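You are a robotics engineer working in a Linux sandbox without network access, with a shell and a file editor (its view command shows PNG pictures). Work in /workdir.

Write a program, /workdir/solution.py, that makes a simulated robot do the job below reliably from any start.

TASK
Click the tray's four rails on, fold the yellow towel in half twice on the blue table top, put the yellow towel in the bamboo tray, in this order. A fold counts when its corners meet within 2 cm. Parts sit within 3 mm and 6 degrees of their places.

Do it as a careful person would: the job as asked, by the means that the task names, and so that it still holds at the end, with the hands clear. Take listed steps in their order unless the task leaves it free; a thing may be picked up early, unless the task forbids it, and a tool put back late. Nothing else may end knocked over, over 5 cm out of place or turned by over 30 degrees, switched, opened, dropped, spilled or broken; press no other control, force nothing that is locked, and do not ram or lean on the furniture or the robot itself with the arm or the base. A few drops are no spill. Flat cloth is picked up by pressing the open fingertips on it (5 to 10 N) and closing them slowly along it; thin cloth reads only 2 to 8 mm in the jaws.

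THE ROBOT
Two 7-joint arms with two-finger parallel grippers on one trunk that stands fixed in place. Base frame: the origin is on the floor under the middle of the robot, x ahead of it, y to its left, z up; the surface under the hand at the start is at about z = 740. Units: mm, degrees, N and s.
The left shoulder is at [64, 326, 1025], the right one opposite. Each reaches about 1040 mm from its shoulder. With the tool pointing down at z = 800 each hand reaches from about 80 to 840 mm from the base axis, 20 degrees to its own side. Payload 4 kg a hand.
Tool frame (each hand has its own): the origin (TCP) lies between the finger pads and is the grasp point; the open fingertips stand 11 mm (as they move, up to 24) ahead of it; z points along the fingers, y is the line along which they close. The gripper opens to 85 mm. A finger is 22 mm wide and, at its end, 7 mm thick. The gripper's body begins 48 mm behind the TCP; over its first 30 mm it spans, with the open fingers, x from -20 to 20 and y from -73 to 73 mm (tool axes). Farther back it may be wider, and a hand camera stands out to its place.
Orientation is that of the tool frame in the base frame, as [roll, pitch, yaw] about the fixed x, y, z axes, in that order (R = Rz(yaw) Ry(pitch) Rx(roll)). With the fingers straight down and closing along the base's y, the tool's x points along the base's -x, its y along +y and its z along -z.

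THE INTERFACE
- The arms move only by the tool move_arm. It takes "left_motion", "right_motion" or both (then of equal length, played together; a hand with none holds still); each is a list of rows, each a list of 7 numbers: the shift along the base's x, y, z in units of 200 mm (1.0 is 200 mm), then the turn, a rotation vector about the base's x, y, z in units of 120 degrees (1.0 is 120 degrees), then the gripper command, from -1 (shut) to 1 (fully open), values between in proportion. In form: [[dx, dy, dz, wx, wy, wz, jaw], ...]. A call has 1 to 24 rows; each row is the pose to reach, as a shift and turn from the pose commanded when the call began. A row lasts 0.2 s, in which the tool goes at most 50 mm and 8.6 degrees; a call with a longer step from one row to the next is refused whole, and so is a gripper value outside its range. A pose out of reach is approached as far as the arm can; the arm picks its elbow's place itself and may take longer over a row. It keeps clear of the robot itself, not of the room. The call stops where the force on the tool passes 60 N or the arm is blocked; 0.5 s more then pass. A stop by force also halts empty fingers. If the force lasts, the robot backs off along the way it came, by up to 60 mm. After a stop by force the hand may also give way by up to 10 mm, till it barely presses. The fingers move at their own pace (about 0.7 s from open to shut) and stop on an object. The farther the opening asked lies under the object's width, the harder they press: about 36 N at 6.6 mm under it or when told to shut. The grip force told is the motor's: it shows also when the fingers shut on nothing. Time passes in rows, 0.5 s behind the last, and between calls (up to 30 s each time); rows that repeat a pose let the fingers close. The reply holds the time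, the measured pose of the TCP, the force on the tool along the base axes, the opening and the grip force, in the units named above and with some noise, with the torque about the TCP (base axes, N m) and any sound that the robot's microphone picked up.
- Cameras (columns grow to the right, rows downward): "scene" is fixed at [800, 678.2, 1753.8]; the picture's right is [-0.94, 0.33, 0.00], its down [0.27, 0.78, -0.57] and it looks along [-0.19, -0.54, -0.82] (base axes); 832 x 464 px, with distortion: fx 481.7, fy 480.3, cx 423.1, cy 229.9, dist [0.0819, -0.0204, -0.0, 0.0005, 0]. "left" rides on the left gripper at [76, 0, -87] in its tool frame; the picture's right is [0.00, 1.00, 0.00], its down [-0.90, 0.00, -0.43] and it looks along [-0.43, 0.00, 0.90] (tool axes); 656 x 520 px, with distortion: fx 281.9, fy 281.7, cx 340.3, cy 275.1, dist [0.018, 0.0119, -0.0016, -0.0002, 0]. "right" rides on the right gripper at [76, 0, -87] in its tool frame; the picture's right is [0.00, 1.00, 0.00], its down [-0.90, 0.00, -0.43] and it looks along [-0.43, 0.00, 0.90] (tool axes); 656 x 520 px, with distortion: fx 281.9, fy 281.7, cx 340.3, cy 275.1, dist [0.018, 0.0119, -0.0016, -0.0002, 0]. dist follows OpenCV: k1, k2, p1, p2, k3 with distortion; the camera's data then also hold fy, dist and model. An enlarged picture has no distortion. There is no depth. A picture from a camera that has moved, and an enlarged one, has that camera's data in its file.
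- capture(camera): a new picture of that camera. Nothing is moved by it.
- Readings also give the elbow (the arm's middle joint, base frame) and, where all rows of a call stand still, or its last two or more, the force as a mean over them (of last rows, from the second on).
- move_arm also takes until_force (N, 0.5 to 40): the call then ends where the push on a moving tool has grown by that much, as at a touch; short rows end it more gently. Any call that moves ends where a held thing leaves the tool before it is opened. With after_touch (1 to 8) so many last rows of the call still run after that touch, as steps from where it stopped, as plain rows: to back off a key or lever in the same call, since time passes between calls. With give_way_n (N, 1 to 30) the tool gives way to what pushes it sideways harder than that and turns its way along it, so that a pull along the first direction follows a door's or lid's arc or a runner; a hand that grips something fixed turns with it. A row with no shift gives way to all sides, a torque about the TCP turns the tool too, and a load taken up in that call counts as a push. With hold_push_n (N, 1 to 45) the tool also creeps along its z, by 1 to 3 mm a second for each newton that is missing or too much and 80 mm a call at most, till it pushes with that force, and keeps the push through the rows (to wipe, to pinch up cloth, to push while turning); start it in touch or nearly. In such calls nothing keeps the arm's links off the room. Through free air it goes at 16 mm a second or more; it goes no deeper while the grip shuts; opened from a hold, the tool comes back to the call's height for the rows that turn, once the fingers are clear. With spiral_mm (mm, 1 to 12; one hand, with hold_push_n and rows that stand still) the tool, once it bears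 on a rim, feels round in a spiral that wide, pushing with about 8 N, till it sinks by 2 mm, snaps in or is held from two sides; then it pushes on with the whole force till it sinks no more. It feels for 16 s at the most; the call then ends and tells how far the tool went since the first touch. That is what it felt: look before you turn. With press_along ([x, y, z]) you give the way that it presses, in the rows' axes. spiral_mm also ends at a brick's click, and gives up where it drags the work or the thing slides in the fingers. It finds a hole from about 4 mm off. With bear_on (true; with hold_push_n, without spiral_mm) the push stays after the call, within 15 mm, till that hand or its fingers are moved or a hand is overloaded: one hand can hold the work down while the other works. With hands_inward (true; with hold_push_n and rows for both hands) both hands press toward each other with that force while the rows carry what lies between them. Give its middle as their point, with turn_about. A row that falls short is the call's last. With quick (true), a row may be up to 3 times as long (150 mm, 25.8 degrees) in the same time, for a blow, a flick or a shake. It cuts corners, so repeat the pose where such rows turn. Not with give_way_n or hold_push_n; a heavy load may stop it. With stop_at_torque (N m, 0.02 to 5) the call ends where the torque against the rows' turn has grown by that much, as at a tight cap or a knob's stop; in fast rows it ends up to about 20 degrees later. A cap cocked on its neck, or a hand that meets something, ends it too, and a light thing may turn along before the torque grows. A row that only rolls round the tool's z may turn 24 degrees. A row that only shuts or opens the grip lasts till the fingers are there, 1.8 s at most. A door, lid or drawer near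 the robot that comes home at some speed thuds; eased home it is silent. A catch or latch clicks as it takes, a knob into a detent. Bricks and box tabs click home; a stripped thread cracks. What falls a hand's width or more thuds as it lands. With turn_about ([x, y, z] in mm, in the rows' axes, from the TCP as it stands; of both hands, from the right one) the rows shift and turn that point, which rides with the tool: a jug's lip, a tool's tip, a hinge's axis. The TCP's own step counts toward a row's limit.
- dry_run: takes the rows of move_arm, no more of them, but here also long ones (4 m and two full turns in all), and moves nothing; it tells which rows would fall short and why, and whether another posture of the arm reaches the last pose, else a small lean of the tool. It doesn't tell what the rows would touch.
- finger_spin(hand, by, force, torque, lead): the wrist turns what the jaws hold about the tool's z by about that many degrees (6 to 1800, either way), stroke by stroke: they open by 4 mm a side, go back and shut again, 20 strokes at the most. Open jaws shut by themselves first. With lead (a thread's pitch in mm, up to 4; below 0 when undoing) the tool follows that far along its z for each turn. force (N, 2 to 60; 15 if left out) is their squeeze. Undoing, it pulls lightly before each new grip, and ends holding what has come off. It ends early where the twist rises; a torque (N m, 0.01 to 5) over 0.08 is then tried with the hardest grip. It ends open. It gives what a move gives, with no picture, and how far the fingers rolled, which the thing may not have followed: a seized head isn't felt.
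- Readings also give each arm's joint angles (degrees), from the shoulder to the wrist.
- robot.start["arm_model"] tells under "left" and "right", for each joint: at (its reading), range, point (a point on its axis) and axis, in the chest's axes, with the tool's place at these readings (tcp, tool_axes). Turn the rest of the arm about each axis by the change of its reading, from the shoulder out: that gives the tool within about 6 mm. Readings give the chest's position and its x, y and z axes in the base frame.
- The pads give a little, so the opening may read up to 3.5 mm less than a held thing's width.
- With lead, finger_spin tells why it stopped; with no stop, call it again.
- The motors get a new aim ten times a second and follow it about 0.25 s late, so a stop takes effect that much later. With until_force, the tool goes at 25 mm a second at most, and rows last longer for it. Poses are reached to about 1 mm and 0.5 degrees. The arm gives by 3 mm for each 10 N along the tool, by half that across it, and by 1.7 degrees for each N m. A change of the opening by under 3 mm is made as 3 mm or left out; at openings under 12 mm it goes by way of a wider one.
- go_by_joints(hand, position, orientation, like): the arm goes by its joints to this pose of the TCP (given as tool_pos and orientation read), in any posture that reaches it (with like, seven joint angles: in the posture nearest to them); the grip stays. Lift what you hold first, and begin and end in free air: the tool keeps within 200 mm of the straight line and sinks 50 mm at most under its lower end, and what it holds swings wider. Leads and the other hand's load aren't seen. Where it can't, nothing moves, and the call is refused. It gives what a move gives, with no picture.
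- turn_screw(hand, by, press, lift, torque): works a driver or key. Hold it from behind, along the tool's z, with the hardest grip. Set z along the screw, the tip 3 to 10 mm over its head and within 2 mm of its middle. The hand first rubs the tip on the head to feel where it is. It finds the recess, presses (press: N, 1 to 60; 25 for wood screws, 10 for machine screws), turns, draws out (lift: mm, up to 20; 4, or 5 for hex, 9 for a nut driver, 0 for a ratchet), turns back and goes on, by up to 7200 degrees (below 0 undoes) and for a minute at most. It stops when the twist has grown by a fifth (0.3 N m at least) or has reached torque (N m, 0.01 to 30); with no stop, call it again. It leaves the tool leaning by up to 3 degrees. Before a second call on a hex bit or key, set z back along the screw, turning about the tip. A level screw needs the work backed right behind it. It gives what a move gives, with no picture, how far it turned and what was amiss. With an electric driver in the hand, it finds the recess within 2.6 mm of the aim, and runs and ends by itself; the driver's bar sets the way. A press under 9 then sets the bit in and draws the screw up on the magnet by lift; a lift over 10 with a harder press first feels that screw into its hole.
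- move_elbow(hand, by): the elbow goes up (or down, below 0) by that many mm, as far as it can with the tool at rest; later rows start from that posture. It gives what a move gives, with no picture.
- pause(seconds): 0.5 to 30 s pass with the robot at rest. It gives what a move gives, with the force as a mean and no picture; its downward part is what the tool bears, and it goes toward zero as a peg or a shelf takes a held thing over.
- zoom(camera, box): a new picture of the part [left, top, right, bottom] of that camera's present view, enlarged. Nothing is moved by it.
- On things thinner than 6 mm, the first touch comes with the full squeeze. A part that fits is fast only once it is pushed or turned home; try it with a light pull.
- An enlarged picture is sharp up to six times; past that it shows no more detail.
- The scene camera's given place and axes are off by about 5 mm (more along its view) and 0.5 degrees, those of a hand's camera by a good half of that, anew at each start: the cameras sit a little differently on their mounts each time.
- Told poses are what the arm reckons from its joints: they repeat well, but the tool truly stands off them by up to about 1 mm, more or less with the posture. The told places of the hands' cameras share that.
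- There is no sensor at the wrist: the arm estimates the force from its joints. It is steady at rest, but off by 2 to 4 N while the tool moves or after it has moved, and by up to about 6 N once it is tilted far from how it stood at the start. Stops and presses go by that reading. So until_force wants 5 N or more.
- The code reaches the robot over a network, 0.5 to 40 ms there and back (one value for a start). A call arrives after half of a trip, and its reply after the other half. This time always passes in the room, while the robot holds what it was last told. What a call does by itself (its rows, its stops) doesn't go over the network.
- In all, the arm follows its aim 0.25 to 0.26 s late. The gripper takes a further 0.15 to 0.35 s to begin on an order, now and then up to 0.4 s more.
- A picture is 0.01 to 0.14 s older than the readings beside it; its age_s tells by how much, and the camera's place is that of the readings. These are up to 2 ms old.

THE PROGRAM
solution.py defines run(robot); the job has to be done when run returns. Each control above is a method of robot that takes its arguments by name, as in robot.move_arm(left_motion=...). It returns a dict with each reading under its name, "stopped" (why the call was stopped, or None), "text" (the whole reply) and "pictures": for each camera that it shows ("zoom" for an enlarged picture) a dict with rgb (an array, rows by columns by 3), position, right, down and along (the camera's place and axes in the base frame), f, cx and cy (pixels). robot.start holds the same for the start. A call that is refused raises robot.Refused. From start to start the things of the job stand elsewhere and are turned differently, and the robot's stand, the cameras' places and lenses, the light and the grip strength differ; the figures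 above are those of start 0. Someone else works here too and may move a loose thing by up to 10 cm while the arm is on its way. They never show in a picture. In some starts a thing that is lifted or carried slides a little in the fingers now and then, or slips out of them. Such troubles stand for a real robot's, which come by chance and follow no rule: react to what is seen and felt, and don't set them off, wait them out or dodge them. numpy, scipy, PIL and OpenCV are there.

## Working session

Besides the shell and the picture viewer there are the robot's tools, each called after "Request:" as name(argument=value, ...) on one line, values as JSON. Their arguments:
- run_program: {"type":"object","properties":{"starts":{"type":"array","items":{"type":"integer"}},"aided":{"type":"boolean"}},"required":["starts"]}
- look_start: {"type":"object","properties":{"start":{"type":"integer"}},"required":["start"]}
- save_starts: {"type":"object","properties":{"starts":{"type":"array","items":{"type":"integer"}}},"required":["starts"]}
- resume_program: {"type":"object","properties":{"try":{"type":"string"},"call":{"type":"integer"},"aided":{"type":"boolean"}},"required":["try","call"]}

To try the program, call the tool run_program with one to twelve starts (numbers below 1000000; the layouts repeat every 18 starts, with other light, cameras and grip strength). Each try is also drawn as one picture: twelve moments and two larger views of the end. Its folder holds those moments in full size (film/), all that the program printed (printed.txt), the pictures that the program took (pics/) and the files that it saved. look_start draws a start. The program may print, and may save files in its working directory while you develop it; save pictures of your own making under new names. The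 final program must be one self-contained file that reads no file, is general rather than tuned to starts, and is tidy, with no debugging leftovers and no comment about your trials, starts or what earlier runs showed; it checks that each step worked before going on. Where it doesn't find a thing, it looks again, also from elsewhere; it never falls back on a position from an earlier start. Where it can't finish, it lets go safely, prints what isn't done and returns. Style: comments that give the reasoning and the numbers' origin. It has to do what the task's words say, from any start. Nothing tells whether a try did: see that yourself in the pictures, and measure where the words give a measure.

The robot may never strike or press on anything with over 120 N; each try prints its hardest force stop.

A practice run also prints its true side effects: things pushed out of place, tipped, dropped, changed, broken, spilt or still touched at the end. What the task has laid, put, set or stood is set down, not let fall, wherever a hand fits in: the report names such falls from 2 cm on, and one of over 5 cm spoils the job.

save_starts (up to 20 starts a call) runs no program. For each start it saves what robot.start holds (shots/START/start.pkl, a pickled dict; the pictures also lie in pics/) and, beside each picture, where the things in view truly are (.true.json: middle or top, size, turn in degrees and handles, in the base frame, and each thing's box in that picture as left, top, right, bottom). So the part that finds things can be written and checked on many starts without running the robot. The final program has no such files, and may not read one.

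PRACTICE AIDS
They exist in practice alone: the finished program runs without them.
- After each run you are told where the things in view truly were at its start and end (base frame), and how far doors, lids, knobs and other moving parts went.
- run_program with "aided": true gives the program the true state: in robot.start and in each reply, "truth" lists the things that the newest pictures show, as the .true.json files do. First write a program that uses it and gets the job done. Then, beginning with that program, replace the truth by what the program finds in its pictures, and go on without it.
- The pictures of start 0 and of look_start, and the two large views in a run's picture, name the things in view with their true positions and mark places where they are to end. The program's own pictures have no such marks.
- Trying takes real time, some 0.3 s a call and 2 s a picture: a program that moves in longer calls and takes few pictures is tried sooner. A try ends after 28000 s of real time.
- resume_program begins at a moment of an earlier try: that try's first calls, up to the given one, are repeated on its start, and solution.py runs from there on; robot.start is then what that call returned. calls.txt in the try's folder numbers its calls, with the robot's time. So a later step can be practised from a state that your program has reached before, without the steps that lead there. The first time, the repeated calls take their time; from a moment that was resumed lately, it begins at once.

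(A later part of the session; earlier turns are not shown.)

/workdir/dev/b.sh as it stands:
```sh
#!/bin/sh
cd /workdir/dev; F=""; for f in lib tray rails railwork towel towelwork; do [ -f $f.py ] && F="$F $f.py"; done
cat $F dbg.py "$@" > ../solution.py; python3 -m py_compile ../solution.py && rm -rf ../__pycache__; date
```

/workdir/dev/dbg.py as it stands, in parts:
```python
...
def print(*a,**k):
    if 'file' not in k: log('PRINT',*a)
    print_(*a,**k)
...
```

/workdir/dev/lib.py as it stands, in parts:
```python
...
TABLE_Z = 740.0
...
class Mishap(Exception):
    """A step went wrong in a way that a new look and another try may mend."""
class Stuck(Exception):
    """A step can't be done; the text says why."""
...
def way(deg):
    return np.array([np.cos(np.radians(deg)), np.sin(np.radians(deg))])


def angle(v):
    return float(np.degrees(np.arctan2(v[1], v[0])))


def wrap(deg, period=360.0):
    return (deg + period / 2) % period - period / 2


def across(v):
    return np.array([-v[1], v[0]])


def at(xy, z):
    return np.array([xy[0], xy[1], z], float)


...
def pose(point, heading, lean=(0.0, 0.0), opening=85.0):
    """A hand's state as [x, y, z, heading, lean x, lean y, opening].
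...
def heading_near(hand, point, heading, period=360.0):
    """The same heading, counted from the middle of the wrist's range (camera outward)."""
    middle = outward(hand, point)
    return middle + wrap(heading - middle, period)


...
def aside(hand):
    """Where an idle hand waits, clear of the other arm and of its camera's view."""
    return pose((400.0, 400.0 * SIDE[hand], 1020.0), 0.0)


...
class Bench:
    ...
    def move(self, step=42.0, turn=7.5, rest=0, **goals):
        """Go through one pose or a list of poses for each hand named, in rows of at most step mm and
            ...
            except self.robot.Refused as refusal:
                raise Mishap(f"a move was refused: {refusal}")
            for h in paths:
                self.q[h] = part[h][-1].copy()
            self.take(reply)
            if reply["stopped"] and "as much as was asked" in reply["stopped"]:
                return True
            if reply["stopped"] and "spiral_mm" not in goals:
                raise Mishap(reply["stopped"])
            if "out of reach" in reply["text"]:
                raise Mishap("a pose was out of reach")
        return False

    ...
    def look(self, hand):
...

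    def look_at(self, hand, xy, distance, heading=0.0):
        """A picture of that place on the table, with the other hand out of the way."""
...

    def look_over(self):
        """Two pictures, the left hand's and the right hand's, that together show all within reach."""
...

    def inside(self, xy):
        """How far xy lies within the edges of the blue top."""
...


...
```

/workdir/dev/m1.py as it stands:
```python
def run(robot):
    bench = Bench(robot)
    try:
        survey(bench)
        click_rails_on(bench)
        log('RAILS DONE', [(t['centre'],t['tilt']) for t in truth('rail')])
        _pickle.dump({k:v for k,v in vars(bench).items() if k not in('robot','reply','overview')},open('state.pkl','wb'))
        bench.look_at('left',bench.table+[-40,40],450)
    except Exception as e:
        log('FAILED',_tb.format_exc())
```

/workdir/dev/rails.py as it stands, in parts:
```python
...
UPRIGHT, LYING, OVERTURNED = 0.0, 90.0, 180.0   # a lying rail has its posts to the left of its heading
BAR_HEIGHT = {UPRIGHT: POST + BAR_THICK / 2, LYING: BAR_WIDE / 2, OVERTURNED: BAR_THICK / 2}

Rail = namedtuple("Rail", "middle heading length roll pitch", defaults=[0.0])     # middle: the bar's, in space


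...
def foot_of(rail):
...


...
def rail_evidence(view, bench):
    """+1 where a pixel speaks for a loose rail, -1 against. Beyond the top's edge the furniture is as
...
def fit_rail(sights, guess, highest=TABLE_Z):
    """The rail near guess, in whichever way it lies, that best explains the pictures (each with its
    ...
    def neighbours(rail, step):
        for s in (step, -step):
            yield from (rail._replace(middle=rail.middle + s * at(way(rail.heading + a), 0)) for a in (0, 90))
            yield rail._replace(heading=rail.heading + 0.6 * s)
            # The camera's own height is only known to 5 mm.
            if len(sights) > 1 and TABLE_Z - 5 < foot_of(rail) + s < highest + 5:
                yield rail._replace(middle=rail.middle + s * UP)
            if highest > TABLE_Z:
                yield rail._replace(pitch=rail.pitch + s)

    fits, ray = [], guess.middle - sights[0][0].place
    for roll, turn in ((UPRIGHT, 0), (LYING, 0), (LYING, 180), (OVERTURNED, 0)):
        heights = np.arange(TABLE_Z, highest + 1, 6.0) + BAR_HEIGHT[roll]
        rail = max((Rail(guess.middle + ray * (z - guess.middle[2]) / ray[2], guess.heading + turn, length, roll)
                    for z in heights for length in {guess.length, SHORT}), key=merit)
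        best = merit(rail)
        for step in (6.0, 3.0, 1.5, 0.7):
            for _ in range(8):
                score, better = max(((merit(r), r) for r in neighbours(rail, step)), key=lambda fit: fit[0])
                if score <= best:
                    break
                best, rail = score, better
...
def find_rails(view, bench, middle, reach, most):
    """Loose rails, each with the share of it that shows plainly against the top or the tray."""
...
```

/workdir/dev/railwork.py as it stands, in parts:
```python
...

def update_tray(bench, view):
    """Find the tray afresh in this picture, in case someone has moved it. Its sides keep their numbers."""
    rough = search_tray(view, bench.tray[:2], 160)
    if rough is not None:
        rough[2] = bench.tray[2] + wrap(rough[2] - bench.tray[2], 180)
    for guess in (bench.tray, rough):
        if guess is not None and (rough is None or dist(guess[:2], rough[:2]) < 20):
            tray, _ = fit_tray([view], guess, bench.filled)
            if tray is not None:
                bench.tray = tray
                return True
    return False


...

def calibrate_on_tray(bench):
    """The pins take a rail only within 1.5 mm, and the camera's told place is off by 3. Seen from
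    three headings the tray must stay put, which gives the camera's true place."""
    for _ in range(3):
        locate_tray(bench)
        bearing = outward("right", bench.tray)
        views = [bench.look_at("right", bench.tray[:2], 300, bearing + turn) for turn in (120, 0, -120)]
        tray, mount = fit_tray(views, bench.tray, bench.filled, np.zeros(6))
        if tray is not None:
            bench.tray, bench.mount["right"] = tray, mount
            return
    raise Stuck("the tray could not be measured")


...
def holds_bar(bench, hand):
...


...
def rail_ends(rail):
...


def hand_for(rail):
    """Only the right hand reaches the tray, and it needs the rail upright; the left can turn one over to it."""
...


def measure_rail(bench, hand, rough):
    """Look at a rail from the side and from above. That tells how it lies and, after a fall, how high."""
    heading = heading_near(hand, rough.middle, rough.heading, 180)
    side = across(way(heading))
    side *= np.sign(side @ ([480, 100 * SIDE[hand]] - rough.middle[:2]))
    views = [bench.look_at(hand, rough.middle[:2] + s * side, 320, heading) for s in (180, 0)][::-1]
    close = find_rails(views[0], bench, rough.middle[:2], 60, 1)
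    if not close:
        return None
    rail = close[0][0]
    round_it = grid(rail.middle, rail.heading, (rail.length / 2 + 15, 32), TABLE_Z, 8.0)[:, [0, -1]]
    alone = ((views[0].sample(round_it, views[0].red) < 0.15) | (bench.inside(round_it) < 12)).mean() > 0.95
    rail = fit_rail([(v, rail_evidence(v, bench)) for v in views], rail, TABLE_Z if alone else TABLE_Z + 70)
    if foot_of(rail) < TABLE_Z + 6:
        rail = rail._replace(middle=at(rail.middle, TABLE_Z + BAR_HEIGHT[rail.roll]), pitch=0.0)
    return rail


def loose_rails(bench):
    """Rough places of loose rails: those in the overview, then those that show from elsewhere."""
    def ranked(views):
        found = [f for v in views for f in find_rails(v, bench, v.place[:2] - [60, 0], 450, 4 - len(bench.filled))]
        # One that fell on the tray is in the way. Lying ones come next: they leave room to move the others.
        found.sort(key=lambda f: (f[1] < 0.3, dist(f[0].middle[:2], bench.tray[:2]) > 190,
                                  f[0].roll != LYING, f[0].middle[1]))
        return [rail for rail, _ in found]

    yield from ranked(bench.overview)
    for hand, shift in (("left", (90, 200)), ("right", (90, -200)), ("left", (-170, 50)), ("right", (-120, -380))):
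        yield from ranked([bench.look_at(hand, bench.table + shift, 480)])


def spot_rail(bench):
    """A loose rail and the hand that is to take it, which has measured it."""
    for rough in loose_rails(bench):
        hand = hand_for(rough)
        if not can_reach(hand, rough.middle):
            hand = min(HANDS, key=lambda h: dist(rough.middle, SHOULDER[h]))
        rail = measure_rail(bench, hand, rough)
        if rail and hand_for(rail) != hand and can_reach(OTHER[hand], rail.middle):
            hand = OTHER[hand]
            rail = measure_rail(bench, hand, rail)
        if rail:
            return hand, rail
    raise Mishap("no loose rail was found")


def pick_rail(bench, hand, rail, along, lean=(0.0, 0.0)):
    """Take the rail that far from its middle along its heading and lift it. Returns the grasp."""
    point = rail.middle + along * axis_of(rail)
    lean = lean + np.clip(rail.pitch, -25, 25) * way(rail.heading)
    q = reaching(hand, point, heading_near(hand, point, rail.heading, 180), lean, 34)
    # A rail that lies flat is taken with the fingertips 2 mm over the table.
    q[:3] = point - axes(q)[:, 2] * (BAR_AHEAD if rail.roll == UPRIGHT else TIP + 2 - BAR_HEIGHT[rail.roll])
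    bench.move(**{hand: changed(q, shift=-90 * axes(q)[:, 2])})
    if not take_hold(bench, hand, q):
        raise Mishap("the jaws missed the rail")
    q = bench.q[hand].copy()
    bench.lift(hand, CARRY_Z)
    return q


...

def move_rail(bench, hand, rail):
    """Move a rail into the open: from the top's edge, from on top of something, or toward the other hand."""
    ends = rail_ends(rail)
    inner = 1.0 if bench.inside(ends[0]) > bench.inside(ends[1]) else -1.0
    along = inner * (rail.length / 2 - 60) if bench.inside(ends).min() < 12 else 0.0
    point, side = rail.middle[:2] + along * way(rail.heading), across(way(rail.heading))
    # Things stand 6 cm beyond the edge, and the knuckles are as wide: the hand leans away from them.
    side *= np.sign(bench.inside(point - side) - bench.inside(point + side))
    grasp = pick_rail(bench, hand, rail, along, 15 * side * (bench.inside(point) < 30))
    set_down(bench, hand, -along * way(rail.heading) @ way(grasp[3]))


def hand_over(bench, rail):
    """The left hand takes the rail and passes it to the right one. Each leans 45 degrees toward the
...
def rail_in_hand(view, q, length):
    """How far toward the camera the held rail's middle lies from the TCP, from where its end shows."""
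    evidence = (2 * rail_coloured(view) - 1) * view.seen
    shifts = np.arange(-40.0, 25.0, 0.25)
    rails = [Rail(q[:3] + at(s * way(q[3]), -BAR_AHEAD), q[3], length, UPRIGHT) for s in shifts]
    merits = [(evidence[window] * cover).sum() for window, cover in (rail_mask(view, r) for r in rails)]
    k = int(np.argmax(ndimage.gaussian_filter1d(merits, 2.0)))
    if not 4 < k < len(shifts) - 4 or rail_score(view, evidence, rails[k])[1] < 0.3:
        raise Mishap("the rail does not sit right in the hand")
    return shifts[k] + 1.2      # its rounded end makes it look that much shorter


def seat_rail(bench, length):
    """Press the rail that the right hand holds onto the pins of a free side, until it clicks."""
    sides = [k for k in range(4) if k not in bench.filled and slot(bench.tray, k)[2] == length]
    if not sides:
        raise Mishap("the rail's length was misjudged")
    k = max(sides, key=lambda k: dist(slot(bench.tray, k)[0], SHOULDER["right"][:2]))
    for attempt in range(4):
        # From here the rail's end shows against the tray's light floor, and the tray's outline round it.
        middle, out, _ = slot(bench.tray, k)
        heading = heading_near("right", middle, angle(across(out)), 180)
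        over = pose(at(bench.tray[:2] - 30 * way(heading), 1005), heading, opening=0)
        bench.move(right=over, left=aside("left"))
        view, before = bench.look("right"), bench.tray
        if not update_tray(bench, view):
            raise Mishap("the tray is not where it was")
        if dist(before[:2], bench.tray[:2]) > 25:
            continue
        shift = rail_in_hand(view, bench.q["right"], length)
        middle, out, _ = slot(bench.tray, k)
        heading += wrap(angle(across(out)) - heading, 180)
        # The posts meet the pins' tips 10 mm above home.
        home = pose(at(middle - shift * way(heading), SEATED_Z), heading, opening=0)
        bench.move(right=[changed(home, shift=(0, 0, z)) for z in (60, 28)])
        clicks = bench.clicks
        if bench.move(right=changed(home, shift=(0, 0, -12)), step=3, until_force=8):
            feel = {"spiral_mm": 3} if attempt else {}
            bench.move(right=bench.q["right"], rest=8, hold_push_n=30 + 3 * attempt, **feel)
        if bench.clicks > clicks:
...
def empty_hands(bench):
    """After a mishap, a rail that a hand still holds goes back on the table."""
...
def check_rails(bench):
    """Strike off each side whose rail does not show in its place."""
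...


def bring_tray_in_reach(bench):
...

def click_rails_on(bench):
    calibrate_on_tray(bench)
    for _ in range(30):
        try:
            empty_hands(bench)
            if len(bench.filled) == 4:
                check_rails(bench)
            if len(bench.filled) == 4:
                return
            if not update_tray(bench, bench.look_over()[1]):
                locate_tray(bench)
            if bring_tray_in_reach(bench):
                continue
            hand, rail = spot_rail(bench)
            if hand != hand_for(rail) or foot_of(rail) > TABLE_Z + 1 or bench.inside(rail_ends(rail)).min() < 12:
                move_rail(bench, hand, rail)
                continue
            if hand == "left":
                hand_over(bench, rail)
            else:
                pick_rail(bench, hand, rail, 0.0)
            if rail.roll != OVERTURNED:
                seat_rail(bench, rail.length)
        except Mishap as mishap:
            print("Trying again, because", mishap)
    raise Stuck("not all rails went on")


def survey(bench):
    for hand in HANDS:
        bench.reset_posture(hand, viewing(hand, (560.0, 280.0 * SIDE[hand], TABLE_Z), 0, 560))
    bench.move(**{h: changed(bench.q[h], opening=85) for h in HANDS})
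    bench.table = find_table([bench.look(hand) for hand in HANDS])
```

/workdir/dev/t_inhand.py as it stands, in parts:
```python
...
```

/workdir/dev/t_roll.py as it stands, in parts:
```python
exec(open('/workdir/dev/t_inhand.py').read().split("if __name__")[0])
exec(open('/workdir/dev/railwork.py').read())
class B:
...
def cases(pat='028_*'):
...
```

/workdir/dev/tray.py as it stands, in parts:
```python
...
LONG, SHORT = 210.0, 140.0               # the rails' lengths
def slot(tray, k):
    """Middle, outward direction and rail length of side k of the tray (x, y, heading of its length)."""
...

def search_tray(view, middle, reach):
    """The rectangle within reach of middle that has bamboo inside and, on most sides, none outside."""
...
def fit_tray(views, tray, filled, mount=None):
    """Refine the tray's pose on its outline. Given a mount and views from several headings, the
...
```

View /workdir/pics/m.png

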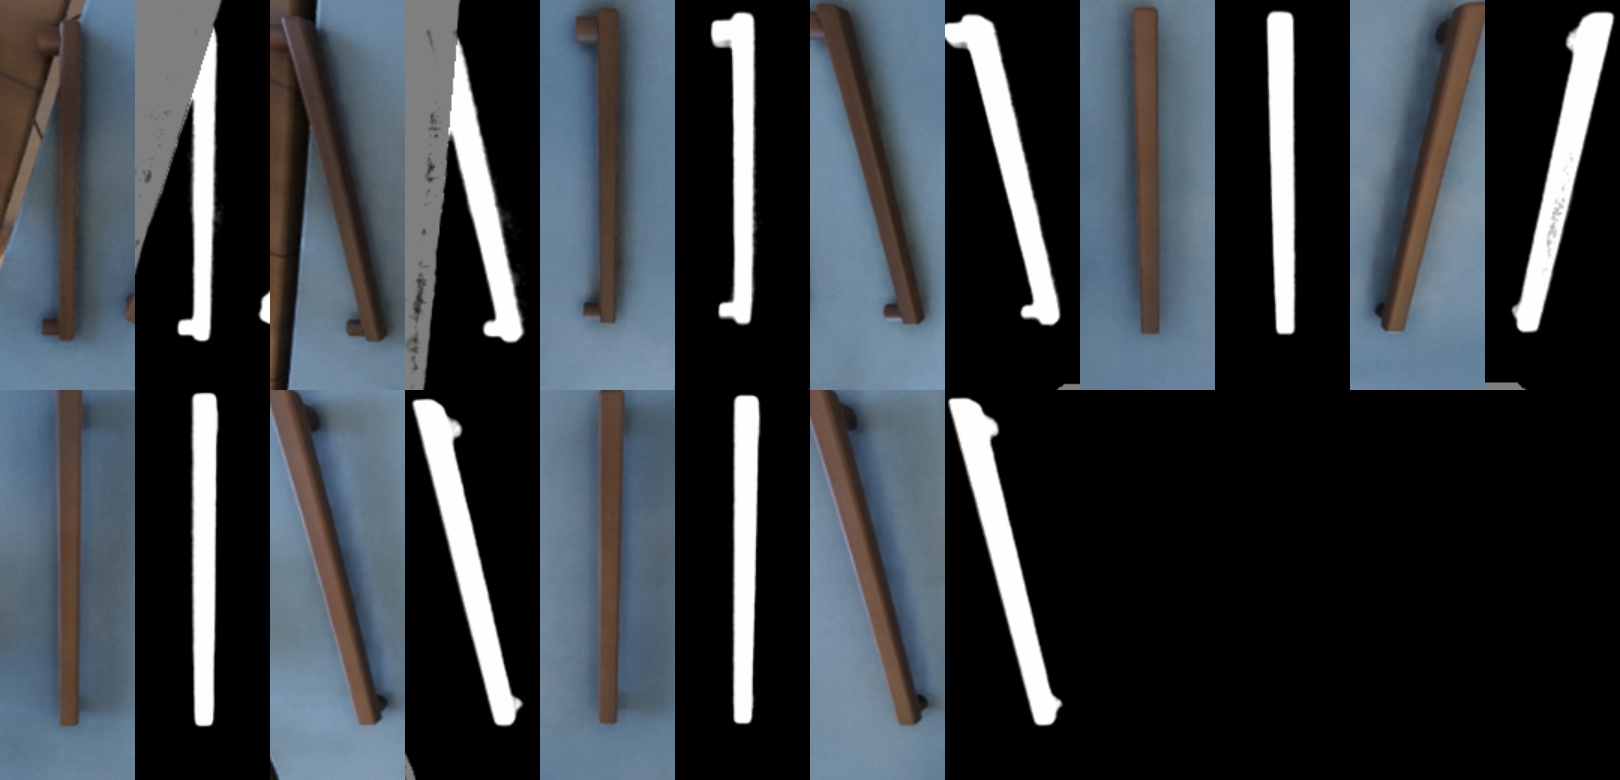

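```bash
cd /workdir && cat > dev/ed.py <<'E'
def sub(f,a,b,c=1):
    f='/workdir/dev/'+f; s=open(f).read(); assert a in s,(f,a); open(f,'w').write(s.replace(a,b) if c==0 else s.replace(a,b,c))
def cut(f,a,b,new):
    f='/workdir/dev/'+f; s=open(f).read(); i=s.index(a); j=s.index(b,i) if b else len(s); open(f,'w').write(s[:i]+new+s[j:])
E
python3 - <<'E'
exec(open('dev/ed.py').read())
sub('rails.py','''            # The camera's own height is only known to 5 mm.
            if len(sights) > 1 and TABLE_Z - 5 < foot_of(rail) + s < highest + 5:''','''            if len(sights) > 1 and TABLE_Z - 2 * OFF_HEIGHT < foot_of(rail) + s < highest + 2 * OFF_HEIGHT:''')
sub('rails.py','''        heights = np.arange(TABLE_Z, highest + 1, 6.0) + BAR_HEIGHT[roll]
''','''        slack = 1.5 * OFF_HEIGHT * (len(sights) > 1)
        heights = np.arange(TABLE_Z - slack, highest + slack + 1, 4.0) + BAR_HEIGHT[roll]
''')
sub('rails.py','''
Rail = named''','''OFF_HEIGHT = 8.0                                # a camera's told height may be off by this much

Rail = named''')
E
cat > dev/t_roll2.py <<'E'
exec(open('/workdir/dev/t_roll.py').read().rsplit("if __name__",1)[0])
import time,collections
R=collections.defaultdict(list); t0=time.time()
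for d,n,b,views,rail,t in cases():
    if len(R[d])>7: continue
    rail0=find_rails(views[0],b,rail.middle[:2],60,1)[0][0]
    S=[(v,rail_evidence(v,b)) for v in views]
    r=fit_rail(S,rail0); r2=fit_rail(S,rail0,810)
    f=lambda r:('' if r.roll==t[4] else f'**{t[4]:.0f}->{r.roll:.0f}/')+f'{foot_of(r)-740:.0f}'
    R[d].append(f(r)+'|'+f(r2)+(f'p{r2.pitch:.0f}' if abs(r2.pitch)>2 else ''))
for d in R: print(d,*R[d])
print(time.time()-t0)
E
python3 dev/t_roll2.py
```

```text
start18 -1|-1 0|0 0|0 -1|-1 -1|0 -2|-2 0|0 -1|-1
start20 -2|0p3 -2|-2 -2|-2 -2|-2 -3|-4 -2|-2
start24 0|0 2|2 0|0 -1|-1 1|1 -1|-1
start25 -12|-11 -13|-12p2 -12|-12 -13|-13 -13|-13 -11|-11 -14|-14 -12|-12
start27 -1|-1 2|2 2|2 1|1 0|0 0|0 0|0
start28 2|2 2|2 0|0 2|2 -1|-1 0|0 2|2 1|1
start30 0|-1 2|2 5|5 2|1
start31 -5|-4p2 -5|-5 -5|-5 -6|-6 -5|-5 -6|-6 -6|-6 -5|-5
start34 -1|-1 -2|-2 -3|-3 0|0 -2|-2 -4|-4
start35 0|0 0|0 0|0 -1|-1 -3|-4 -2|-2
32.40005421638489
```

```bash
cd /workdir && python3 - <<'E'
exec(open('dev/ed.py').read())
W='railwork.py'
cut(W,'def update_tray','def calibrate','''def update_tray(bench, *views):
    """Measure the tray afresh, and search round its old place if someone has moved it.
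    Its sides keep their numbers."""
    tray, _ = fit_tray(views, bench.tray, bench.filled)
    if tray is None:
        rough = search_tray(views[0], bench.tray[:2], 160)
        if rough is None:
            return False
        rough[2] = bench.tray[2] + wrap(rough[2] - bench.tray[2], 180)
        tray, _ = fit_tray(views, rough, bench.filled)
    if tray is not None:
        bench.tray = tray
    return tray is not None


def locate_tray(bench):
    """Look for the tray where it was, then over the whole top. Returns the picture that showed it."""
    for shift in (None, (-50, -280), (60, -330), (-60, -60), (-120, -400)):
        if shift:
            rough = search_tray(bench.look_at("right", bench.table + shift, 540), bench.table + shift, 330)
            if rough is None:
                continue
            if bench.tray is not None:
                rough[2] = bench.tray[2] + wrap(rough[2] - bench.tray[2], 180)
            bench.tray = rough
        if bench.tray is not None:
            view = bench.look_at("right", bench.tray[:2], 430)
            if update_tray(bench, view):
                return view
    raise Stuck("the tray was not found")


''')
sub(W,'''    if foot_of(rail) < TABLE_Z + 6:
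''','''    if alone and hand == "left":        # it lies on the top, so a wrong height is the camera's error
        error = (TABLE_Z - foot_of(rail)) / views[0].R[2, 2]
        bench.mount[hand][2] += error
        rail = rail._replace(middle=rail.middle + error * views[0].R[2])
    if alone or foot_of(rail) < TABLE_Z + 6:
''')
sub(W,'heading_near(hand, point, rail.heading, 180), lean, 34)','heading_near(hand, rail.middle, rail.heading, 180), lean, 34)')
sub(W,'def move_rail(bench, hand, rail):','def move_rail(bench, hand, rail, shift):')
sub(W,'''    along = inner * (rail.length / 2 - 60) if bench.inside(ends).min() < 12 else 0.0
''','''    along = np.clip(shift + inner * (rail.length / 2 - 60) * (bench.inside(ends).min() < 12),
                    35 - rail.length / 2, rail.length / 2 - 35)     # between the posts
''')
sub(W,'''    """Move a rail into the open: from the top's edge, from on top of something, or toward the other hand."""''',
'''    """Move a rail into the open: from the top's edge, from on top of something, or toward the other hand.
    shift moves the grasp along it."""''')
cut(W,'        # From here the rail\'s end shows','        if not update_tray','''        middle, out, _ = slot(bench.tray, k)
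        heading = heading_near("right", middle, angle(across(out)), 180)
        # The whole tray only fits in the picture crosswise. From the last pose, the held rail's end
        # shows against the tray's light floor.
        looks = [(heading, 30, 1000)]
        if length == LONG:
            looks = [(heading_near("right", middle, heading + 90, 180), 30, 1000), (heading, 100, 970)]
        views, before = [], bench.tray
        for turn, back, z in looks:
            bench.move(right=pose(at(before[:2] - back * way(turn), z), turn, opening=0), left=aside("left"))
            views.append(bench.look("right"))
''')
sub(W,'''        if not update_tray(bench, view):
            raise Mishap("the tray is not''','''        if not update_tray(bench, *views):
            raise Mishap("the tray is not''')
sub(W,'rail_in_hand(view, bench.q','rail_in_hand(views[-1], bench.q')
sub(W,'''    shifts = np.arange(-40.0, 25.0, 0.25)
''','''    shifts = np.arange(-40.0, 106.0 - length / 2, 0.25)     # the picture ends 107 ahead of the TCP
''')
sub(W,'''def spot_rail(bench):
    """A loose rail and the hand that is to take it, which has measured it."""
    for rough in loose_rails(bench):''','''def spot_rail(bench, skip):
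    """A loose rail and the hand that is to take it, which has measured it."""
    for rough in loose_rails(bench, skip):''')
sub(W,'def loose_rails(bench):','def loose_rails(bench, skip):')
sub(W,'''    yield from ranked(bench.overview)
''','''    first = ranked(bench.overview)
    yield from first[skip:] + first[:skip]
''')
cut(W,'def click_rails_on','def survey','''def click_rails_on(bench):
    calibrate_on_tray(bench)
    mishaps = 0     # in a row; what fails again is tried with another grasp, then with another rail
    for _ in range(32):
        try:
            empty_hands(bench)
            if len(bench.filled) == 4:
                check_rails(bench)
            if len(bench.filled) == 4:
                return
            if not update_tray(bench, bench.look_over()[1]):
                locate_tray(bench)
            if bring_tray_in_reach(bench):
                continue
            hand, rail = spot_rail(bench, mishaps // 5)
            if (mishaps > 1 or hand != hand_for(rail) or foot_of(rail) > TABLE_Z + 1
                    or bench.inside(rail_ends(rail)).min() < 12):
                move_rail(bench, hand, rail, (0, 0, 35, -35, 0)[mishaps % 5])
            elif hand == "left":
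                hand_over(bench, rail)
            else:       # a little toward the camera, so that even a long rail's end is in the picture
                pick_rail(bench, hand, rail, 14 * way(heading_near(hand, rail.middle, rail.heading, 180) - rail.heading)[0])
            if holds_bar(bench, "right") and rail.roll != OVERTURNED:
                seat_rail(bench, rail.length)
            mishaps = 0
        except Mishap as mishap:
            print("Trying again, because", mishap)
            mishaps += 1
    raise Stuck("not all rails went on")


''')
sub('lib.py','raise Mishap(reply["stopped"])','raise Mishap(reply["stopped"].split(";")[0])')
E
dev/b.sh m1.py; awk '{gsub(/[][,]/,""); if ($9>60||$9<-60||$22>60||$22<-60) print FILENAME,$1,"L",$4,$5,$6,"j",$7,$8,$9,"el",$16,"R",$17,$18,$19,"j",$20,$21,$22,"el",$29}' runs/028_start2[045]/joints.txt | sed 's/runs.028_//;s/.joints.txt//' | awk 'NR%3==0' | head -30
```

```text
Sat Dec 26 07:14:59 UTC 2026
start20 82 L 522 -73 894 j -14 68 -75 el 1190 R 564 -94 889 j 3 43 2 el 1335
start20 85 L 458 203 990 j -43 32 -67 el 1387 R 583 -245 949 j 8 35 20 el 1368
start20 114 L 400 400 1020 j -64 17 -66 el 1428 R 723 -443 826 j -4 62 16 el 1221
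start20 117 L 400 400 1020 j -64 17 -66 el 1428 R 723 -443 797 j -5 63 15 el 1213
start20 120 L 400 400 1020 j -64 17 -66 el 1428 R 722 -444 905 j -6 59 15 el 1242
start25 145 L 523 -26 893 j -20 64 -71 el 1213 R 564 -110 952 j 13 38 21 el 1356
start25 148 L 522 -25 893 j -20 64 -71 el 1213 R 564 -46 889 j 18 44 18 el 1327
start25 186 L 627 64 970 j 8 57 -57 el 1258 R 400 -400 1020 j 40 11 62 el 1437
start25 197 L 523 -24 894 j -18 60 -64 el 1243 R 564 -47 888 j -2 45 -15 el 1324
start25 200 L 523 40 957 j -29 55 -72 el 1269 R 564 -47 889 j -2 45 -15 el 1325
start25 204 L 399 400 1020 j -69 25 -80 el 1408 R 549 -414 801 j -4 42 9 el 1337
start25 207 L 400 400 1020 j -70 25 -80 el 1409 R 555 -309 1005 j 8 27 10 el 1399
start25 211 L 399 400 1020 j -70 25 -80 el 1409 R 552 -419 799 j -6 42 8 el 1336
start25 215 L 400 400 1020 j -69 25 -80 el 1409 R 552 -416 825 j -5 40 7 el 1348
start25 218 L 400 400 1020 j -69 25 -80 el 1409 R 555 -418 863 j -6 37 7 el 1361
start25 222 L 400 400 1020 j -69 25 -80 el 1409 R 570 -417 806 j -6 43 6 el 1331
start25 225 L 400 400 1020 j -69 25 -80 el 1409 R 567 -419 865 j -6 39 7 el 1351
start25 228 L 400 400 1020 j -69 25 -80 el 1409 R 535 150 800 j 47 64 5 el 1210
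start25 231 L 400 400 1020 j -69 25 -80 el 1409 R 535 150 865 j 47 60 5 el 1232
```

Request:
run_program(starts=[19,21,22,23,25,26,28,29,30,31,32,33], aided=true)

```text
start 19: the program ran to its end; ended at 234 s after 146 calls; force stops 0; side effects: none; picture: runs/029_start19/film.png
truly, at the start (base frame, mm): bamboo tray middle [570.0, -423.0, 758.0], turned -16.0 degrees; long tray rail middle [526.0, 433.0, 747.0], turned -75.0 degrees; long tray rail middle [464.0, 143.0, 747.0], turned 92.0 degrees; short tray rail middle [420.0, 289.0, 747.0], turned 59.0 degrees; short tray rail middle [595.0, 272.0, 747.0], turned 4.0 degrees; yellow towel middle [569.0, 9.0, 760.0], its own corners [[508.0, 109.0, 741.0], [505.0, -34.0, 741.0], [683.0, -53.0, 741.0], [629.0, 137.0, 741.0]], 22% lying open; blue table top top [620.0, -15.0, 740.0], turned 90.0 degrees; bamboo tray top [570.0, -423.0, 748.0], turned 164.0 degrees
truly, at the end (base frame, mm): bamboo tray middle [571.0, -422.0, 758.0], turned -17.0 degrees; long tray rail middle [470.0, -392.0, 779.0], turned 163.0 degrees; long tray rail middle [673.0, -452.0, 779.0], turned 163.0 degrees; short tray rail middle [530.0, -559.0, 779.0], turned -17.0 degrees; short tray rail middle [612.0, -285.0, 779.0], turned -17.0 degrees; yellow towel middle [569.0, 9.0, 760.0], its own corners [[508.0, 109.0, 741.0], [505.0, -34.0, 741.0], [683.0, -53.0, 741.0], [629.0, 137.0, 741.0]], 22% lying open; blue table top top [620.0, -15.0, 740.0], turned 90.0 degrees; bamboo tray top [571.0, -422.0, 748.0], turned 163.0 degrees

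start 21: the program ran to its end; ended at 246 s after 155 calls; force stops 0; side effects: none; picture: runs/029_start21/film.png
truly, at the start (base frame, mm): bamboo tray middle [583.0, -396.0, 758.0], turned -64.0 degrees; long tray rail middle [475.0, 307.0, 747.0], turned 85.0 degrees; long tray rail middle [472.0, 237.0, 747.0], turned 95.0 degrees; short tray rail middle [566.0, 83.0, 747.0], turned 173.0 degrees; short tray rail middle [612.0, 165.0, 747.0], turned -168.0 degrees; yellow towel middle [569.0, -91.0, 760.0], its own corners [[508.0, 9.0, 741.0], [505.0, -134.0, 741.0], [683.0, -153.0, 741.0], [629.0, 37.0, 741.0]], 22% lying open; blue table top top [620.0, -115.0, 740.0], turned 90.0 degrees; bamboo tray top [583.0, -396.0, 748.0], turned 116.0 degrees; cutlery divider middle [461.0, 460.0, 795.0], turned -90.0 degrees; cutlery divider middle [425.0, 460.0, 795.0], turned -90.0 degrees; cutlery holder middle [558.0, 460.0, 784.0], turned -90.0 degrees; divider packing middle [443.0, 460.0, 752.0], turned -90.0 degrees; drain bung middle [363.0, 460.0, 751.0], turned -90.0 degrees; glass prong middle [535.0, 545.0, 801.0], turned -90.0 degrees; glass prong middle [491.0, 545.0, 801.0], turned -90.0 degrees; glass prong middle [579.0, 545.0, 801.0], turned -90.0 degrees
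truly, at the end (base frame, mm): bamboo tray middle [584.0, -396.0, 758.0], turned -64.0 degrees; long tray rail middle [537.0, -301.0, 779.0], turned 116.0 degrees; long tray rail middle [631.0, -491.0, 779.0], turned 116.0 degrees; short tray rail middle [712.0, -333.0, 779.0], turned -64.0 degrees; short tray rail middle [455.0, -459.0, 779.0], turned -64.0 degrees; yellow towel middle [569.0, -91.0, 760.0], its own corners [[508.0, 9.0, 741.0], [505.0, -134.0, 741.0], [683.0, -153.0, 741.0], [629.0, 37.0, 741.0]], 22% lying open; blue table top top [620.0, -115.0, 740.0], turned 90.0 degrees; bamboo tray top [584.0, -396.0, 748.0], turned 116.0 degrees
Trying again, because the tray is not where it was

start 22: the program ran to its end; ended at 247 s after 160 calls; force stops 0; side effects: none; picture: runs/029_start22/film.png
truly, at the start (base frame, mm): bamboo tray middle [512.0, -312.0, 758.0], turned 3.0 degrees; long tray rail middle [482.0, 395.0, 747.0], turned 107.0 degrees; long tray rail middle [533.0, 244.0, 753.0], turned -112.0 degrees; short tray rail middle [371.0, 232.0, 747.0], turned 120.0 degrees; short tray rail middle [347.0, 37.0, 747.0], turned 144.0 degrees; yellow towel middle [583.0, -52.0, 760.0], its own corners [[569.0, 58.0, 741.0], [505.0, -73.0, 746.0], [659.0, -181.0, 741.0], [694.0, 24.0, 748.0]], 21% lying open; bamboo tray top [512.0, -312.0, 748.0], turned -177.0 degrees; cutlery divider middle [411.0, 510.0, 795.0], turned -90.0 degrees; cutlery holder middle [508.0, 510.0, 784.0], turned -90.0 degrees; cutlery divider middle [375.0, 510.0, 795.0], turned -90.0 degrees; divider packing middle [393.0, 510.0, 752.0], turned -90.0 degrees; drain bung middle [313.0, 510.0, 751.0], turned -90.0 degrees; glass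 prong middle [485.0, 595.0, 801.0], turned -90.0 degrees; glass prong middle [441.0, 595.0, 801.0], turned -90.0 degrees; glass prong middle [529.0, 595.0, 801.0], turned -90.0 degrees; glass prong middle [397.0, 595.0, 801.0], turned -90.0 degrees
truly, at the end (base frame, mm): bamboo tray middle [512.0, -312.0, 758.0], turned 3.0 degrees; long tray rail middle [618.0, -306.0, 779.0], turned 3.0 degrees; long tray rail middle [406.0, -317.0, 779.0], turned -177.0 degrees; short tray rail middle [505.0, -169.0, 779.0], turned 3.0 degrees; short tray rail middle [519.0, -455.0, 779.0], turned 3.0 degrees; yellow towel middle [583.0, -52.0, 760.0], its own corners [[569.0, 58.0, 741.0], [505.0, -73.0, 746.0], [659.0, -181.0, 741.0], [694.0, 24.0, 748.0]], 21% lying open; blue table top top [571.0, -65.0, 740.0], turned 90.0 degrees; bamboo tray top [512.0, -312.0, 748.0], turned -177.0 degrees

start 23: the program ran to its end; ended at 203 s after 129 calls; force stops 0; side effects: none; picture: runs/029_start23/film.png
truly, at the start (base frame, mm): bamboo tray middle [506.0, -350.0, 758.0], turned 103.0 degrees; long tray rail middle [622.0, 274.0, 747.0], turned 29.0 degrees; long tray rail middle [426.0, 283.0, 747.0], turned 95.0 degrees; short tray rail middle [355.0, 33.0, 747.0], turned 132.0 degrees; short tray rail middle [373.0, 180.0, 747.0], turned 45.0 degrees; yellow towel middle [532.0, -32.0, 758.0], its own corners [[454.0, 70.0, 741.0], [464.0, -67.0, 741.0], [639.0, -98.0, 744.0], [579.0, 85.0, 741.0]], 24% lying open; blue table top top [571.0, -65.0, 740.0], turned 90.0 degrees; bamboo tray top [506.0, -350.0, 748.0], turned -77.0 degrees
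truly, at the end (base frame, mm): bamboo tray middle [506.0, -350.0, 758.0], turned 103.0 degrees; long tray rail middle [529.0, -454.0, 779.0], turned 102.0 degrees; long tray rail middle [483.0, -247.0, 779.0], turned 103.0 degrees; short tray rail middle [645.0, -319.0, 779.0], turned -77.0 degrees; short tray rail middle [366.0, -381.0, 779.0], turned -78.0 degrees; yellow towel middle [532.0, -32.0, 758.0], its own corners [[454.0, 70.0, 741.0], [464.0, -67.0, 741.0], [639.0, -98.0, 744.0], [579.0, 85.0, 741.0]], 24% lying open; blue table top top [571.0, -65.0, 740.0], turned 90.0 degrees; bamboo tray top [506.0, -350.0, 748.0], turned -77.0 degrees

start 25: the program ran to its end; ended at 266 s after 170 calls; force stops 0; side effects: none; picture: runs/029_start25/film.png
truly, at the start (base frame, mm): bamboo tray middle [660.0, -311.0, 758.0], turned 83.0 degrees; long tray rail middle [576.0, 399.0, 747.0], turned 109.0 degrees; long tray rail middle [623.0, 314.0, 753.0], turned -92.0 degrees; short tray rail middle [718.0, 141.0, 747.0], turned -23.0 degrees; short tray rail middle [431.0, 84.0, 747.0], turned -107.0 degrees; yellow towel middle [619.0, -41.0, 760.0], its own corners [[558.0, 59.0, 741.0], [555.0, -84.0, 741.0], [733.0, -103.0, 741.0], [679.0, 87.0, 741.0]], 22% lying open; blue table top top [671.0, -65.0, 740.0], turned 90.0 degrees; bamboo tray top [660.0, -311.0, 748.0], turned -97.0 degrees; cutlery divider middle [475.0, 510.0, 795.0], turned -90.0 degrees; cutlery divider middle [511.0, 510.0, 795.0], turned -90.0 degrees; divider packing middle [493.0, 510.0, 752.0], turned -90.0 degrees; cutlery holder middle [608.0, 510.0, 784.0], turned -90.0 degrees; drain bung middle [413.0, 510.0, 751.0], turned -90.0 degrees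; glass prong middle [497.0, 595.0, 801.0], turned -90.0 degrees; glass prong middle [541.0, 595.0, 801.0], turned -90.0 degrees; glass prong middle [585.0, 595.0, 801.0], turned -90.0 degrees
truly, at the end (base frame, mm): bamboo tray middle [587.0, -312.0, 758.0], turned 83.0 degrees; long tray rail middle [600.0, -207.0, 779.0], turned 83.0 degrees; long tray rail middle [574.0, -418.0, 779.0], turned -97.0 degrees; short tray rail middle [445.0, -295.0, 779.0], turned 83.0 degrees; short tray rail middle [729.0, -330.0, 779.0], turned 83.0 degrees; yellow towel middle [619.0, -41.0, 760.0], its own corners [[558.0, 59.0, 741.0], [555.0, -84.0, 741.0], [733.0, -103.0, 741.0], [679.0, 87.0, 741.0]], 22% lying open; blue table top top [671.0, -65.0, 740.0], turned 90.0 degrees; bamboo tray top [587.0, -312.0, 748.0], turned -97.0 degrees

start 26: the program ran to its end; ended at 241 s after 160 calls; force stops 0; side effects: none; picture: runs/029_start26/film.png
truly, at the start (base frame, mm): bamboo tray middle [572.0, -396.0, 758.0], turned -126.0 degrees; long tray rail middle [524.0, 323.0, 753.0], turned -92.0 degrees; long tray rail middle [477.0, 240.0, 753.0], turned -66.0 degrees; short tray rail middle [619.0, 120.0, 747.0], turned 33.0 degrees; short tray rail middle [432.0, 80.0, 747.0], turned -118.0 degrees; yellow towel middle [569.0, -91.0, 760.0], its own corners [[508.0, 9.0, 741.0], [505.0, -134.0, 741.0], [683.0, -153.0, 741.0], [629.0, 37.0, 741.0]], 22% lying open; blue table top top [621.0, -115.0, 740.0], turned 90.0 degrees; bamboo tray top [572.0, -396.0, 748.0], turned 54.0 degrees; cutlery divider middle [461.0, 460.0, 795.0], turned -90.0 degrees; cutlery divider middle [425.0, 460.0, 795.0], turned -90.0 degrees; cutlery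 holder middle [558.0, 460.0, 784.0], turned -90.0 degrees; divider packing middle [443.0, 460.0, 752.0], turned -90.0 degrees; drain bung middle [363.0, 460.0, 751.0], turned -90.0 degrees; glass prong middle [535.0, 545.0, 801.0], turned -90.0 degrees; glass prong middle [491.0, 545.0, 801.0], turned -90.0 degrees; glass prong middle [579.0, 545.0, 801.0], turned -90.0 degrees
truly, at the end (base frame, mm): bamboo tray middle [572.0, -396.0, 758.0], turned -126.0 degrees; long tray rail middle [511.0, -482.0, 779.0], turned -126.0 degrees; long tray rail middle [634.0, -309.0, 779.0], turned -126.0 degrees; short tray rail middle [456.0, -313.0, 779.0], turned 55.0 degrees; short tray rail middle [689.0, -479.0, 779.0], turned 54.0 degrees; yellow towel middle [569.0, -91.0, 760.0], its own corners [[508.0, 9.0, 741.0], [505.0, -134.0, 741.0], [683.0, -153.0, 741.0], [629.0, 37.0, 741.0]], 22% lying open; blue table top top [621.0, -115.0, 740.0], turned 90.0 degrees; bamboo tray top [572.0, -396.0, 748.0], turned 54.0 degrees

start 28: the program ran to its end; ended at 482 s after 281 calls; force stops 0; side effects: none; picture: runs/029_start28/film.png
truly, at the start (base frame, mm): bamboo tray middle [428.0, -419.0, 758.0], turned 112.0 degrees; long tray rail middle [351.0, 402.0, 747.0], turned 72.0 degrees; long tray rail middle [606.0, 278.0, 747.0], turned -16.0 degrees; short tray rail middle [321.0, 299.0, 753.0], turned 19.0 degrees; short tray rail middle [368.0, 159.0, 747.0], turned -171.0 degrees; yellow towel middle [517.0, 4.0, 760.0], its own corners [[454.0, 113.0, 741.0], [449.0, -36.0, 741.0], [605.0, -86.0, 741.0], [612.0, 114.0, 741.0]], 23% lying open; blue table top top [520.0, -15.0, 740.0], turned 90.0 degrees; bamboo tray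 top [428.0, -419.0, 748.0], turned -68.0 degrees; cutlery holder middle [458.0, 560.0, 784.0], turned -90.0 degrees; cutlery divider middle [325.0, 560.0, 795.0], turned -90.0 degrees
truly, at the end (base frame, mm): bamboo tray middle [417.0, -408.0, 758.0], turned 112.0 degrees; long tray rail middle [377.0, -310.0, 779.0], turned 112.0 degrees; long tray rail middle [457.0, -506.0, 779.0], turned 112.0 degrees; short tray rail middle [284.0, -461.0, 779.0], turned -68.0 degrees; short tray rail middle [550.0, -354.0, 779.0], turned -68.0 degrees; yellow towel middle [517.0, 4.0, 760.0], its own corners [[454.0, 113.0, 741.0], [449.0, -36.0, 741.0], [605.0, -86.0, 741.0], [612.0, 114.0, 741.0]], 23% lying open; blue table top top [520.0, -15.0, 740.0], turned 90.0 degrees; bamboo tray top [417.0, -408.0, 748.0], turned -68.0 degrees
Trying again, because the rail does not sit right in the hand
Trying again, because the rail does not sit right in the hand
Trying again, because the rail does not sit right in the hand
Trying again, because the rail did not click home

start 29: the program ran to its end; ended at 239 s after 146 calls; force stops 0; side effects: none; picture: runs/029_start29/film.png
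truly, at the start (base frame, mm): bamboo tray middle [520.0, -415.0, 758.0], turned -2.0 degrees; long tray rail middle [541.0, 249.0, 747.0], turned -80.0 degrees; long tray rail middle [360.0, 151.0, 747.0], turned 20.0 degrees; short tray rail middle [346.0, -116.0, 747.0], turned 114.0 degrees; short tray rail middle [521.0, 133.0, 747.0], turned -135.0 degrees; yellow towel middle [561.0, -128.0, 758.0], its own corners [[501.0, -35.0, 741.0], [494.0, -181.0, 744.0], [658.0, -221.0, 742.0], [645.0, -12.0, 746.0]], 22% lying open; blue table top top [571.0, -165.0, 740.0], turned 90.0 degrees; bamboo tray top [520.0, -415.0, 748.0], turned 178.0 degrees; cutlery divider middle [375.0, 410.0, 795.0], turned -90.0 degrees; cutlery divider middle [411.0, 410.0, 795.0], turned -90.0 degrees
truly, at the end (base frame, mm): bamboo tray middle [520.0, -415.0, 758.0], turned -2.0 degrees; long tray rail middle [414.0, -411.0, 779.0], turned -2.0 degrees; long tray rail middle [626.0, -419.0, 779.0], turned -2.0 degrees; short tray rail middle [514.0, -558.0, 779.0], turned -3.0 degrees; short tray rail middle [526.0, -272.0, 779.0], turned -3.0 degrees; yellow towel middle [561.0, -128.0, 758.0], its own corners [[501.0, -35.0, 741.0], [494.0, -181.0, 744.0], [658.0, -221.0, 742.0], [645.0, -12.0, 746.0]], 22% lying open; blue table top top [571.0, -165.0, 740.0], turned 90.0 degrees; bamboo tray top [520.0, -415.0, 748.0], turned 178.0 degrees
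Trying again, because the jaws missed the rail

start 30: the program ran to its end; ended at 258 s after 167 calls; force stops 0; side effects: none; picture: runs/029_start30/film.png
truly, at the start (base frame, mm): bamboo tray middle [557.0, -399.0, 758.0], turned 103.0 degrees; long tray rail middle [626.0, 284.0, 753.0], turned -67.0 degrees; long tray rail middle [563.0, 366.0, 747.0], turned 90.0 degrees; short tray rail middle [606.0, 68.0, 747.0], turned -179.0 degrees; short tray rail middle [468.0, 121.0, 747.0], turned -110.0 degrees; yellow towel middle [626.0, -103.0, 759.0], its own corners [[580.0, 7.0, 741.0], [550.0, -140.0, 741.0], [728.0, -201.0, 741.0], [721.0, -1.0, 741.0]], 22% lying open; blue table top top [621.0, -115.0, 740.0], turned 90.0 degrees; bamboo tray top [557.0, -399.0, 748.0], turned -77.0 degrees; cutlery divider middle [461.0, 460.0, 795.0], turned -90.0 degrees; cutlery divider middle [425.0, 460.0, 795.0], turned -90.0 degrees
truly, at the end (base frame, mm): bamboo tray middle [558.0, -400.0, 758.0], turned 103.0 degrees; long tray rail middle [534.0, -296.0, 779.0], turned -77.0 degrees; long tray rail middle [581.0, -503.0, 779.0], turned 103.0 degrees; short tray rail middle [697.0, -368.0, 779.0], turned -77.0 degrees; short tray rail middle [418.0, -432.0, 779.0], turned -77.0 degrees; yellow towel middle [626.0, -103.0, 759.0], its own corners [[580.0, 7.0, 741.0], [550.0, -140.0, 741.0], [728.0, -201.0, 741.0], [721.0, -1.0, 741.0]], 22% lying open; blue table top top [621.0, -115.0, 740.0], turned 90.0 degrees; bamboo tray top [558.0, -400.0, 748.0], turned -77.0 degrees

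start 31: the program ran to its end; ended at 265 s after 176 calls; force stops 0; side effects: none; picture: runs/029_start31/film.png
truly, at the start (base frame, mm): bamboo tray middle [532.0, -330.0, 758.0], turned -119.0 degrees; long tray rail middle [451.0, 317.0, 753.0], turned -79.0 degrees; long tray rail middle [489.0, 421.0, 747.0], turned -76.0 degrees; short tray rail middle [467.0, 174.0, 747.0], turned -77.0 degrees; short tray rail middle [358.0, 92.0, 747.0], turned -113.0 degrees; yellow towel middle [519.0, -41.0, 760.0], its own corners [[458.0, 59.0, 741.0], [455.0, -84.0, 741.0], [633.0, -103.0, 741.0], [579.0, 87.0, 741.0]], 22% lying open; blue table top top [571.0, -65.0, 740.0], turned 90.0 degrees; bamboo tray top [532.0, -330.0, 748.0], turned 61.0 degrees; cutlery divider middle [411.0, 510.0, 795.0], turned -90.0 degrees; cutlery holder middle [508.0, 510.0, 784.0], turned -90.0 degrees; cutlery divider middle [375.0, 510.0, 795.0], turned -90.0 degrees; divider packing middle [393.0, 510.0, 752.0], turned -90.0 degrees; glass prong middle [485.0, 595.0, 801.0], turned -90.0 degrees; glass prong middle [529.0, 595.0, 801.0], turned -90.0 degrees; glass prong middle [441.0, 595.0, 801.0], turned -90.0 degrees; drain bung middle [313.0, 510.0, 751.0], turned -90.0 degrees
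truly, at the end (base frame, mm): bamboo tray middle [531.0, -330.0, 758.0], turned -119.0 degrees; long tray rail middle [583.0, -237.0, 779.0], turned -119.0 degrees; long tray rail middle [479.0, -423.0, 779.0], turned 61.0 degrees; short tray rail middle [406.0, -260.0, 779.0], turned 61.0 degrees; short tray rail middle [656.0, -399.0, 779.0], turned 61.0 degrees; yellow towel middle [519.0, -41.0, 760.0], its own corners [[458.0, 59.0, 741.0], [455.0, -84.0, 741.0], [633.0, -103.0, 741.0], [579.0, 87.0, 741.0]], 22% lying open; blue table top top [571.0, -65.0, 740.0], turned 90.0 degrees; bamboo tray top [531.0, -330.0, 748.0], turned 61.0 degrees
Trying again, because the jaws missed the rail

start 32: the program ran to its end; ended at 224 s after 132 calls; force stops 0; side effects: none; picture: runs/029_start32/film.png
truly, at the start (base frame, mm): bamboo tray middle [529.0, -338.0, 758.0], turned 18.0 degrees; long tray rail middle [498.0, 481.0, 747.0], turned -86.0 degrees; long tray rail middle [644.0, 414.0, 747.0], turned -94.0 degrees; short tray rail middle [606.0, 290.0, 747.0], turned 129.0 degrees; short tray rail middle [439.0, 240.0, 747.0], turned -58.0 degrees; yellow towel middle [669.0, 74.0, 759.0], its own corners [[587.0, 170.0, 741.0], [620.0, 22.0, 741.0], [789.0, 18.0, 745.0], [742.0, 176.0, 761.0]], 22% lying open; blue table top top [670.0, 35.0, 740.0], turned 90.0 degrees; bamboo tray top [529.0, -338.0, 748.0], turned -162.0 degrees; cutlery divider middle [475.0, 610.0, 795.0], turned -90.0 degrees; cutlery divider middle [511.0, 610.0, 795.0], turned -90.0 degrees; divider packing middle [493.0, 610.0, 752.0], turned -90.0 degrees; drain bung middle [413.0, 610.0, 751.0], turned -90.0 degrees; cutlery holder middle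 [608.0, 610.0, 784.0], turned -90.0 degrees
truly, at the end (base frame, mm): bamboo tray middle [529.0, -337.0, 758.0], turned 18.0 degrees; long tray rail middle [428.0, -370.0, 779.0], turned 18.0 degrees; long tray rail middle [630.0, -305.0, 779.0], turned 18.0 degrees; short tray rail middle [485.0, -201.0, 779.0], turned 18.0 degrees; short tray rail middle [573.0, -473.0, 779.0], turned 18.0 degrees; yellow towel middle [669.0, 74.0, 759.0], its own corners [[587.0, 170.0, 741.0], [620.0, 22.0, 741.0], [789.0, 18.0, 745.0], [742.0, 176.0, 761.0]], 22% lying open; blue table top top [670.0, 35.0, 740.0], turned 90.0 degrees; bamboo tray top [529.0, -337.0, 748.0], turned -162.0 degrees

start 33: the program ran to its end; ended at 302 s after 198 calls; force stops 0; side effects: none; picture: runs/029_start33/film.png
truly, at the start (base frame, mm): bamboo tray middle [524.0, -246.0, 758.0], turned 92.0 degrees; long tray rail middle [506.0, 391.0, 747.0], turned -102.0 degrees; long tray rail middle [583.0, 234.0, 747.0], turned -113.0 degrees; short tray rail middle [299.0, 360.0, 747.0], turned -133.0 degrees; short tray rail middle [310.0, 123.0, 747.0], turned 54.0 degrees; yellow towel middle [469.0, 9.0, 760.0], its own corners [[408.0, 109.0, 741.0], [405.0, -34.0, 741.0], [583.0, -53.0, 741.0], [529.0, 137.0, 741.0]], 22% lying open; blue table top top [521.0, -15.0, 740.0], turned 90.0 degrees; bamboo tray top [524.0, -246.0, 748.0], turned -88.0 degrees; cutlery holder middle [458.0, 560.0, 784.0], turned -90.0 degrees; cutlery divider middle [361.0, 560.0, 795.0], turned -90.0 degrees
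truly, at the end (base frame, mm): bamboo tray middle [524.0, -247.0, 758.0], turned 92.0 degrees; long tray rail middle [528.0, -353.0, 779.0], turned 92.0 degrees; long tray rail middle [521.0, -141.0, 779.0], turned 92.0 degrees; short tray rail middle [381.0, -251.0, 779.0], turned 92.0 degrees; short tray rail middle [667.0, -242.0, 779.0], turned 92.0 degrees; yellow towel middle [469.0, 9.0, 760.0], its own corners [[408.0, 109.0, 741.0], [405.0, -34.0, 741.0], [583.0, -53.0, 741.0], [529.0, 137.0, 741.0]], 22% lying open; blue table top top [521.0, -15.0, 740.0], turned 90.0 degrees; bamboo tray top [524.0, -247.0, 748.0], turned -88.0 degrees
Trying again, because the jaws missed the rail
Trying again, because stopped in row 5 (left hand): the held thing left the tool
```

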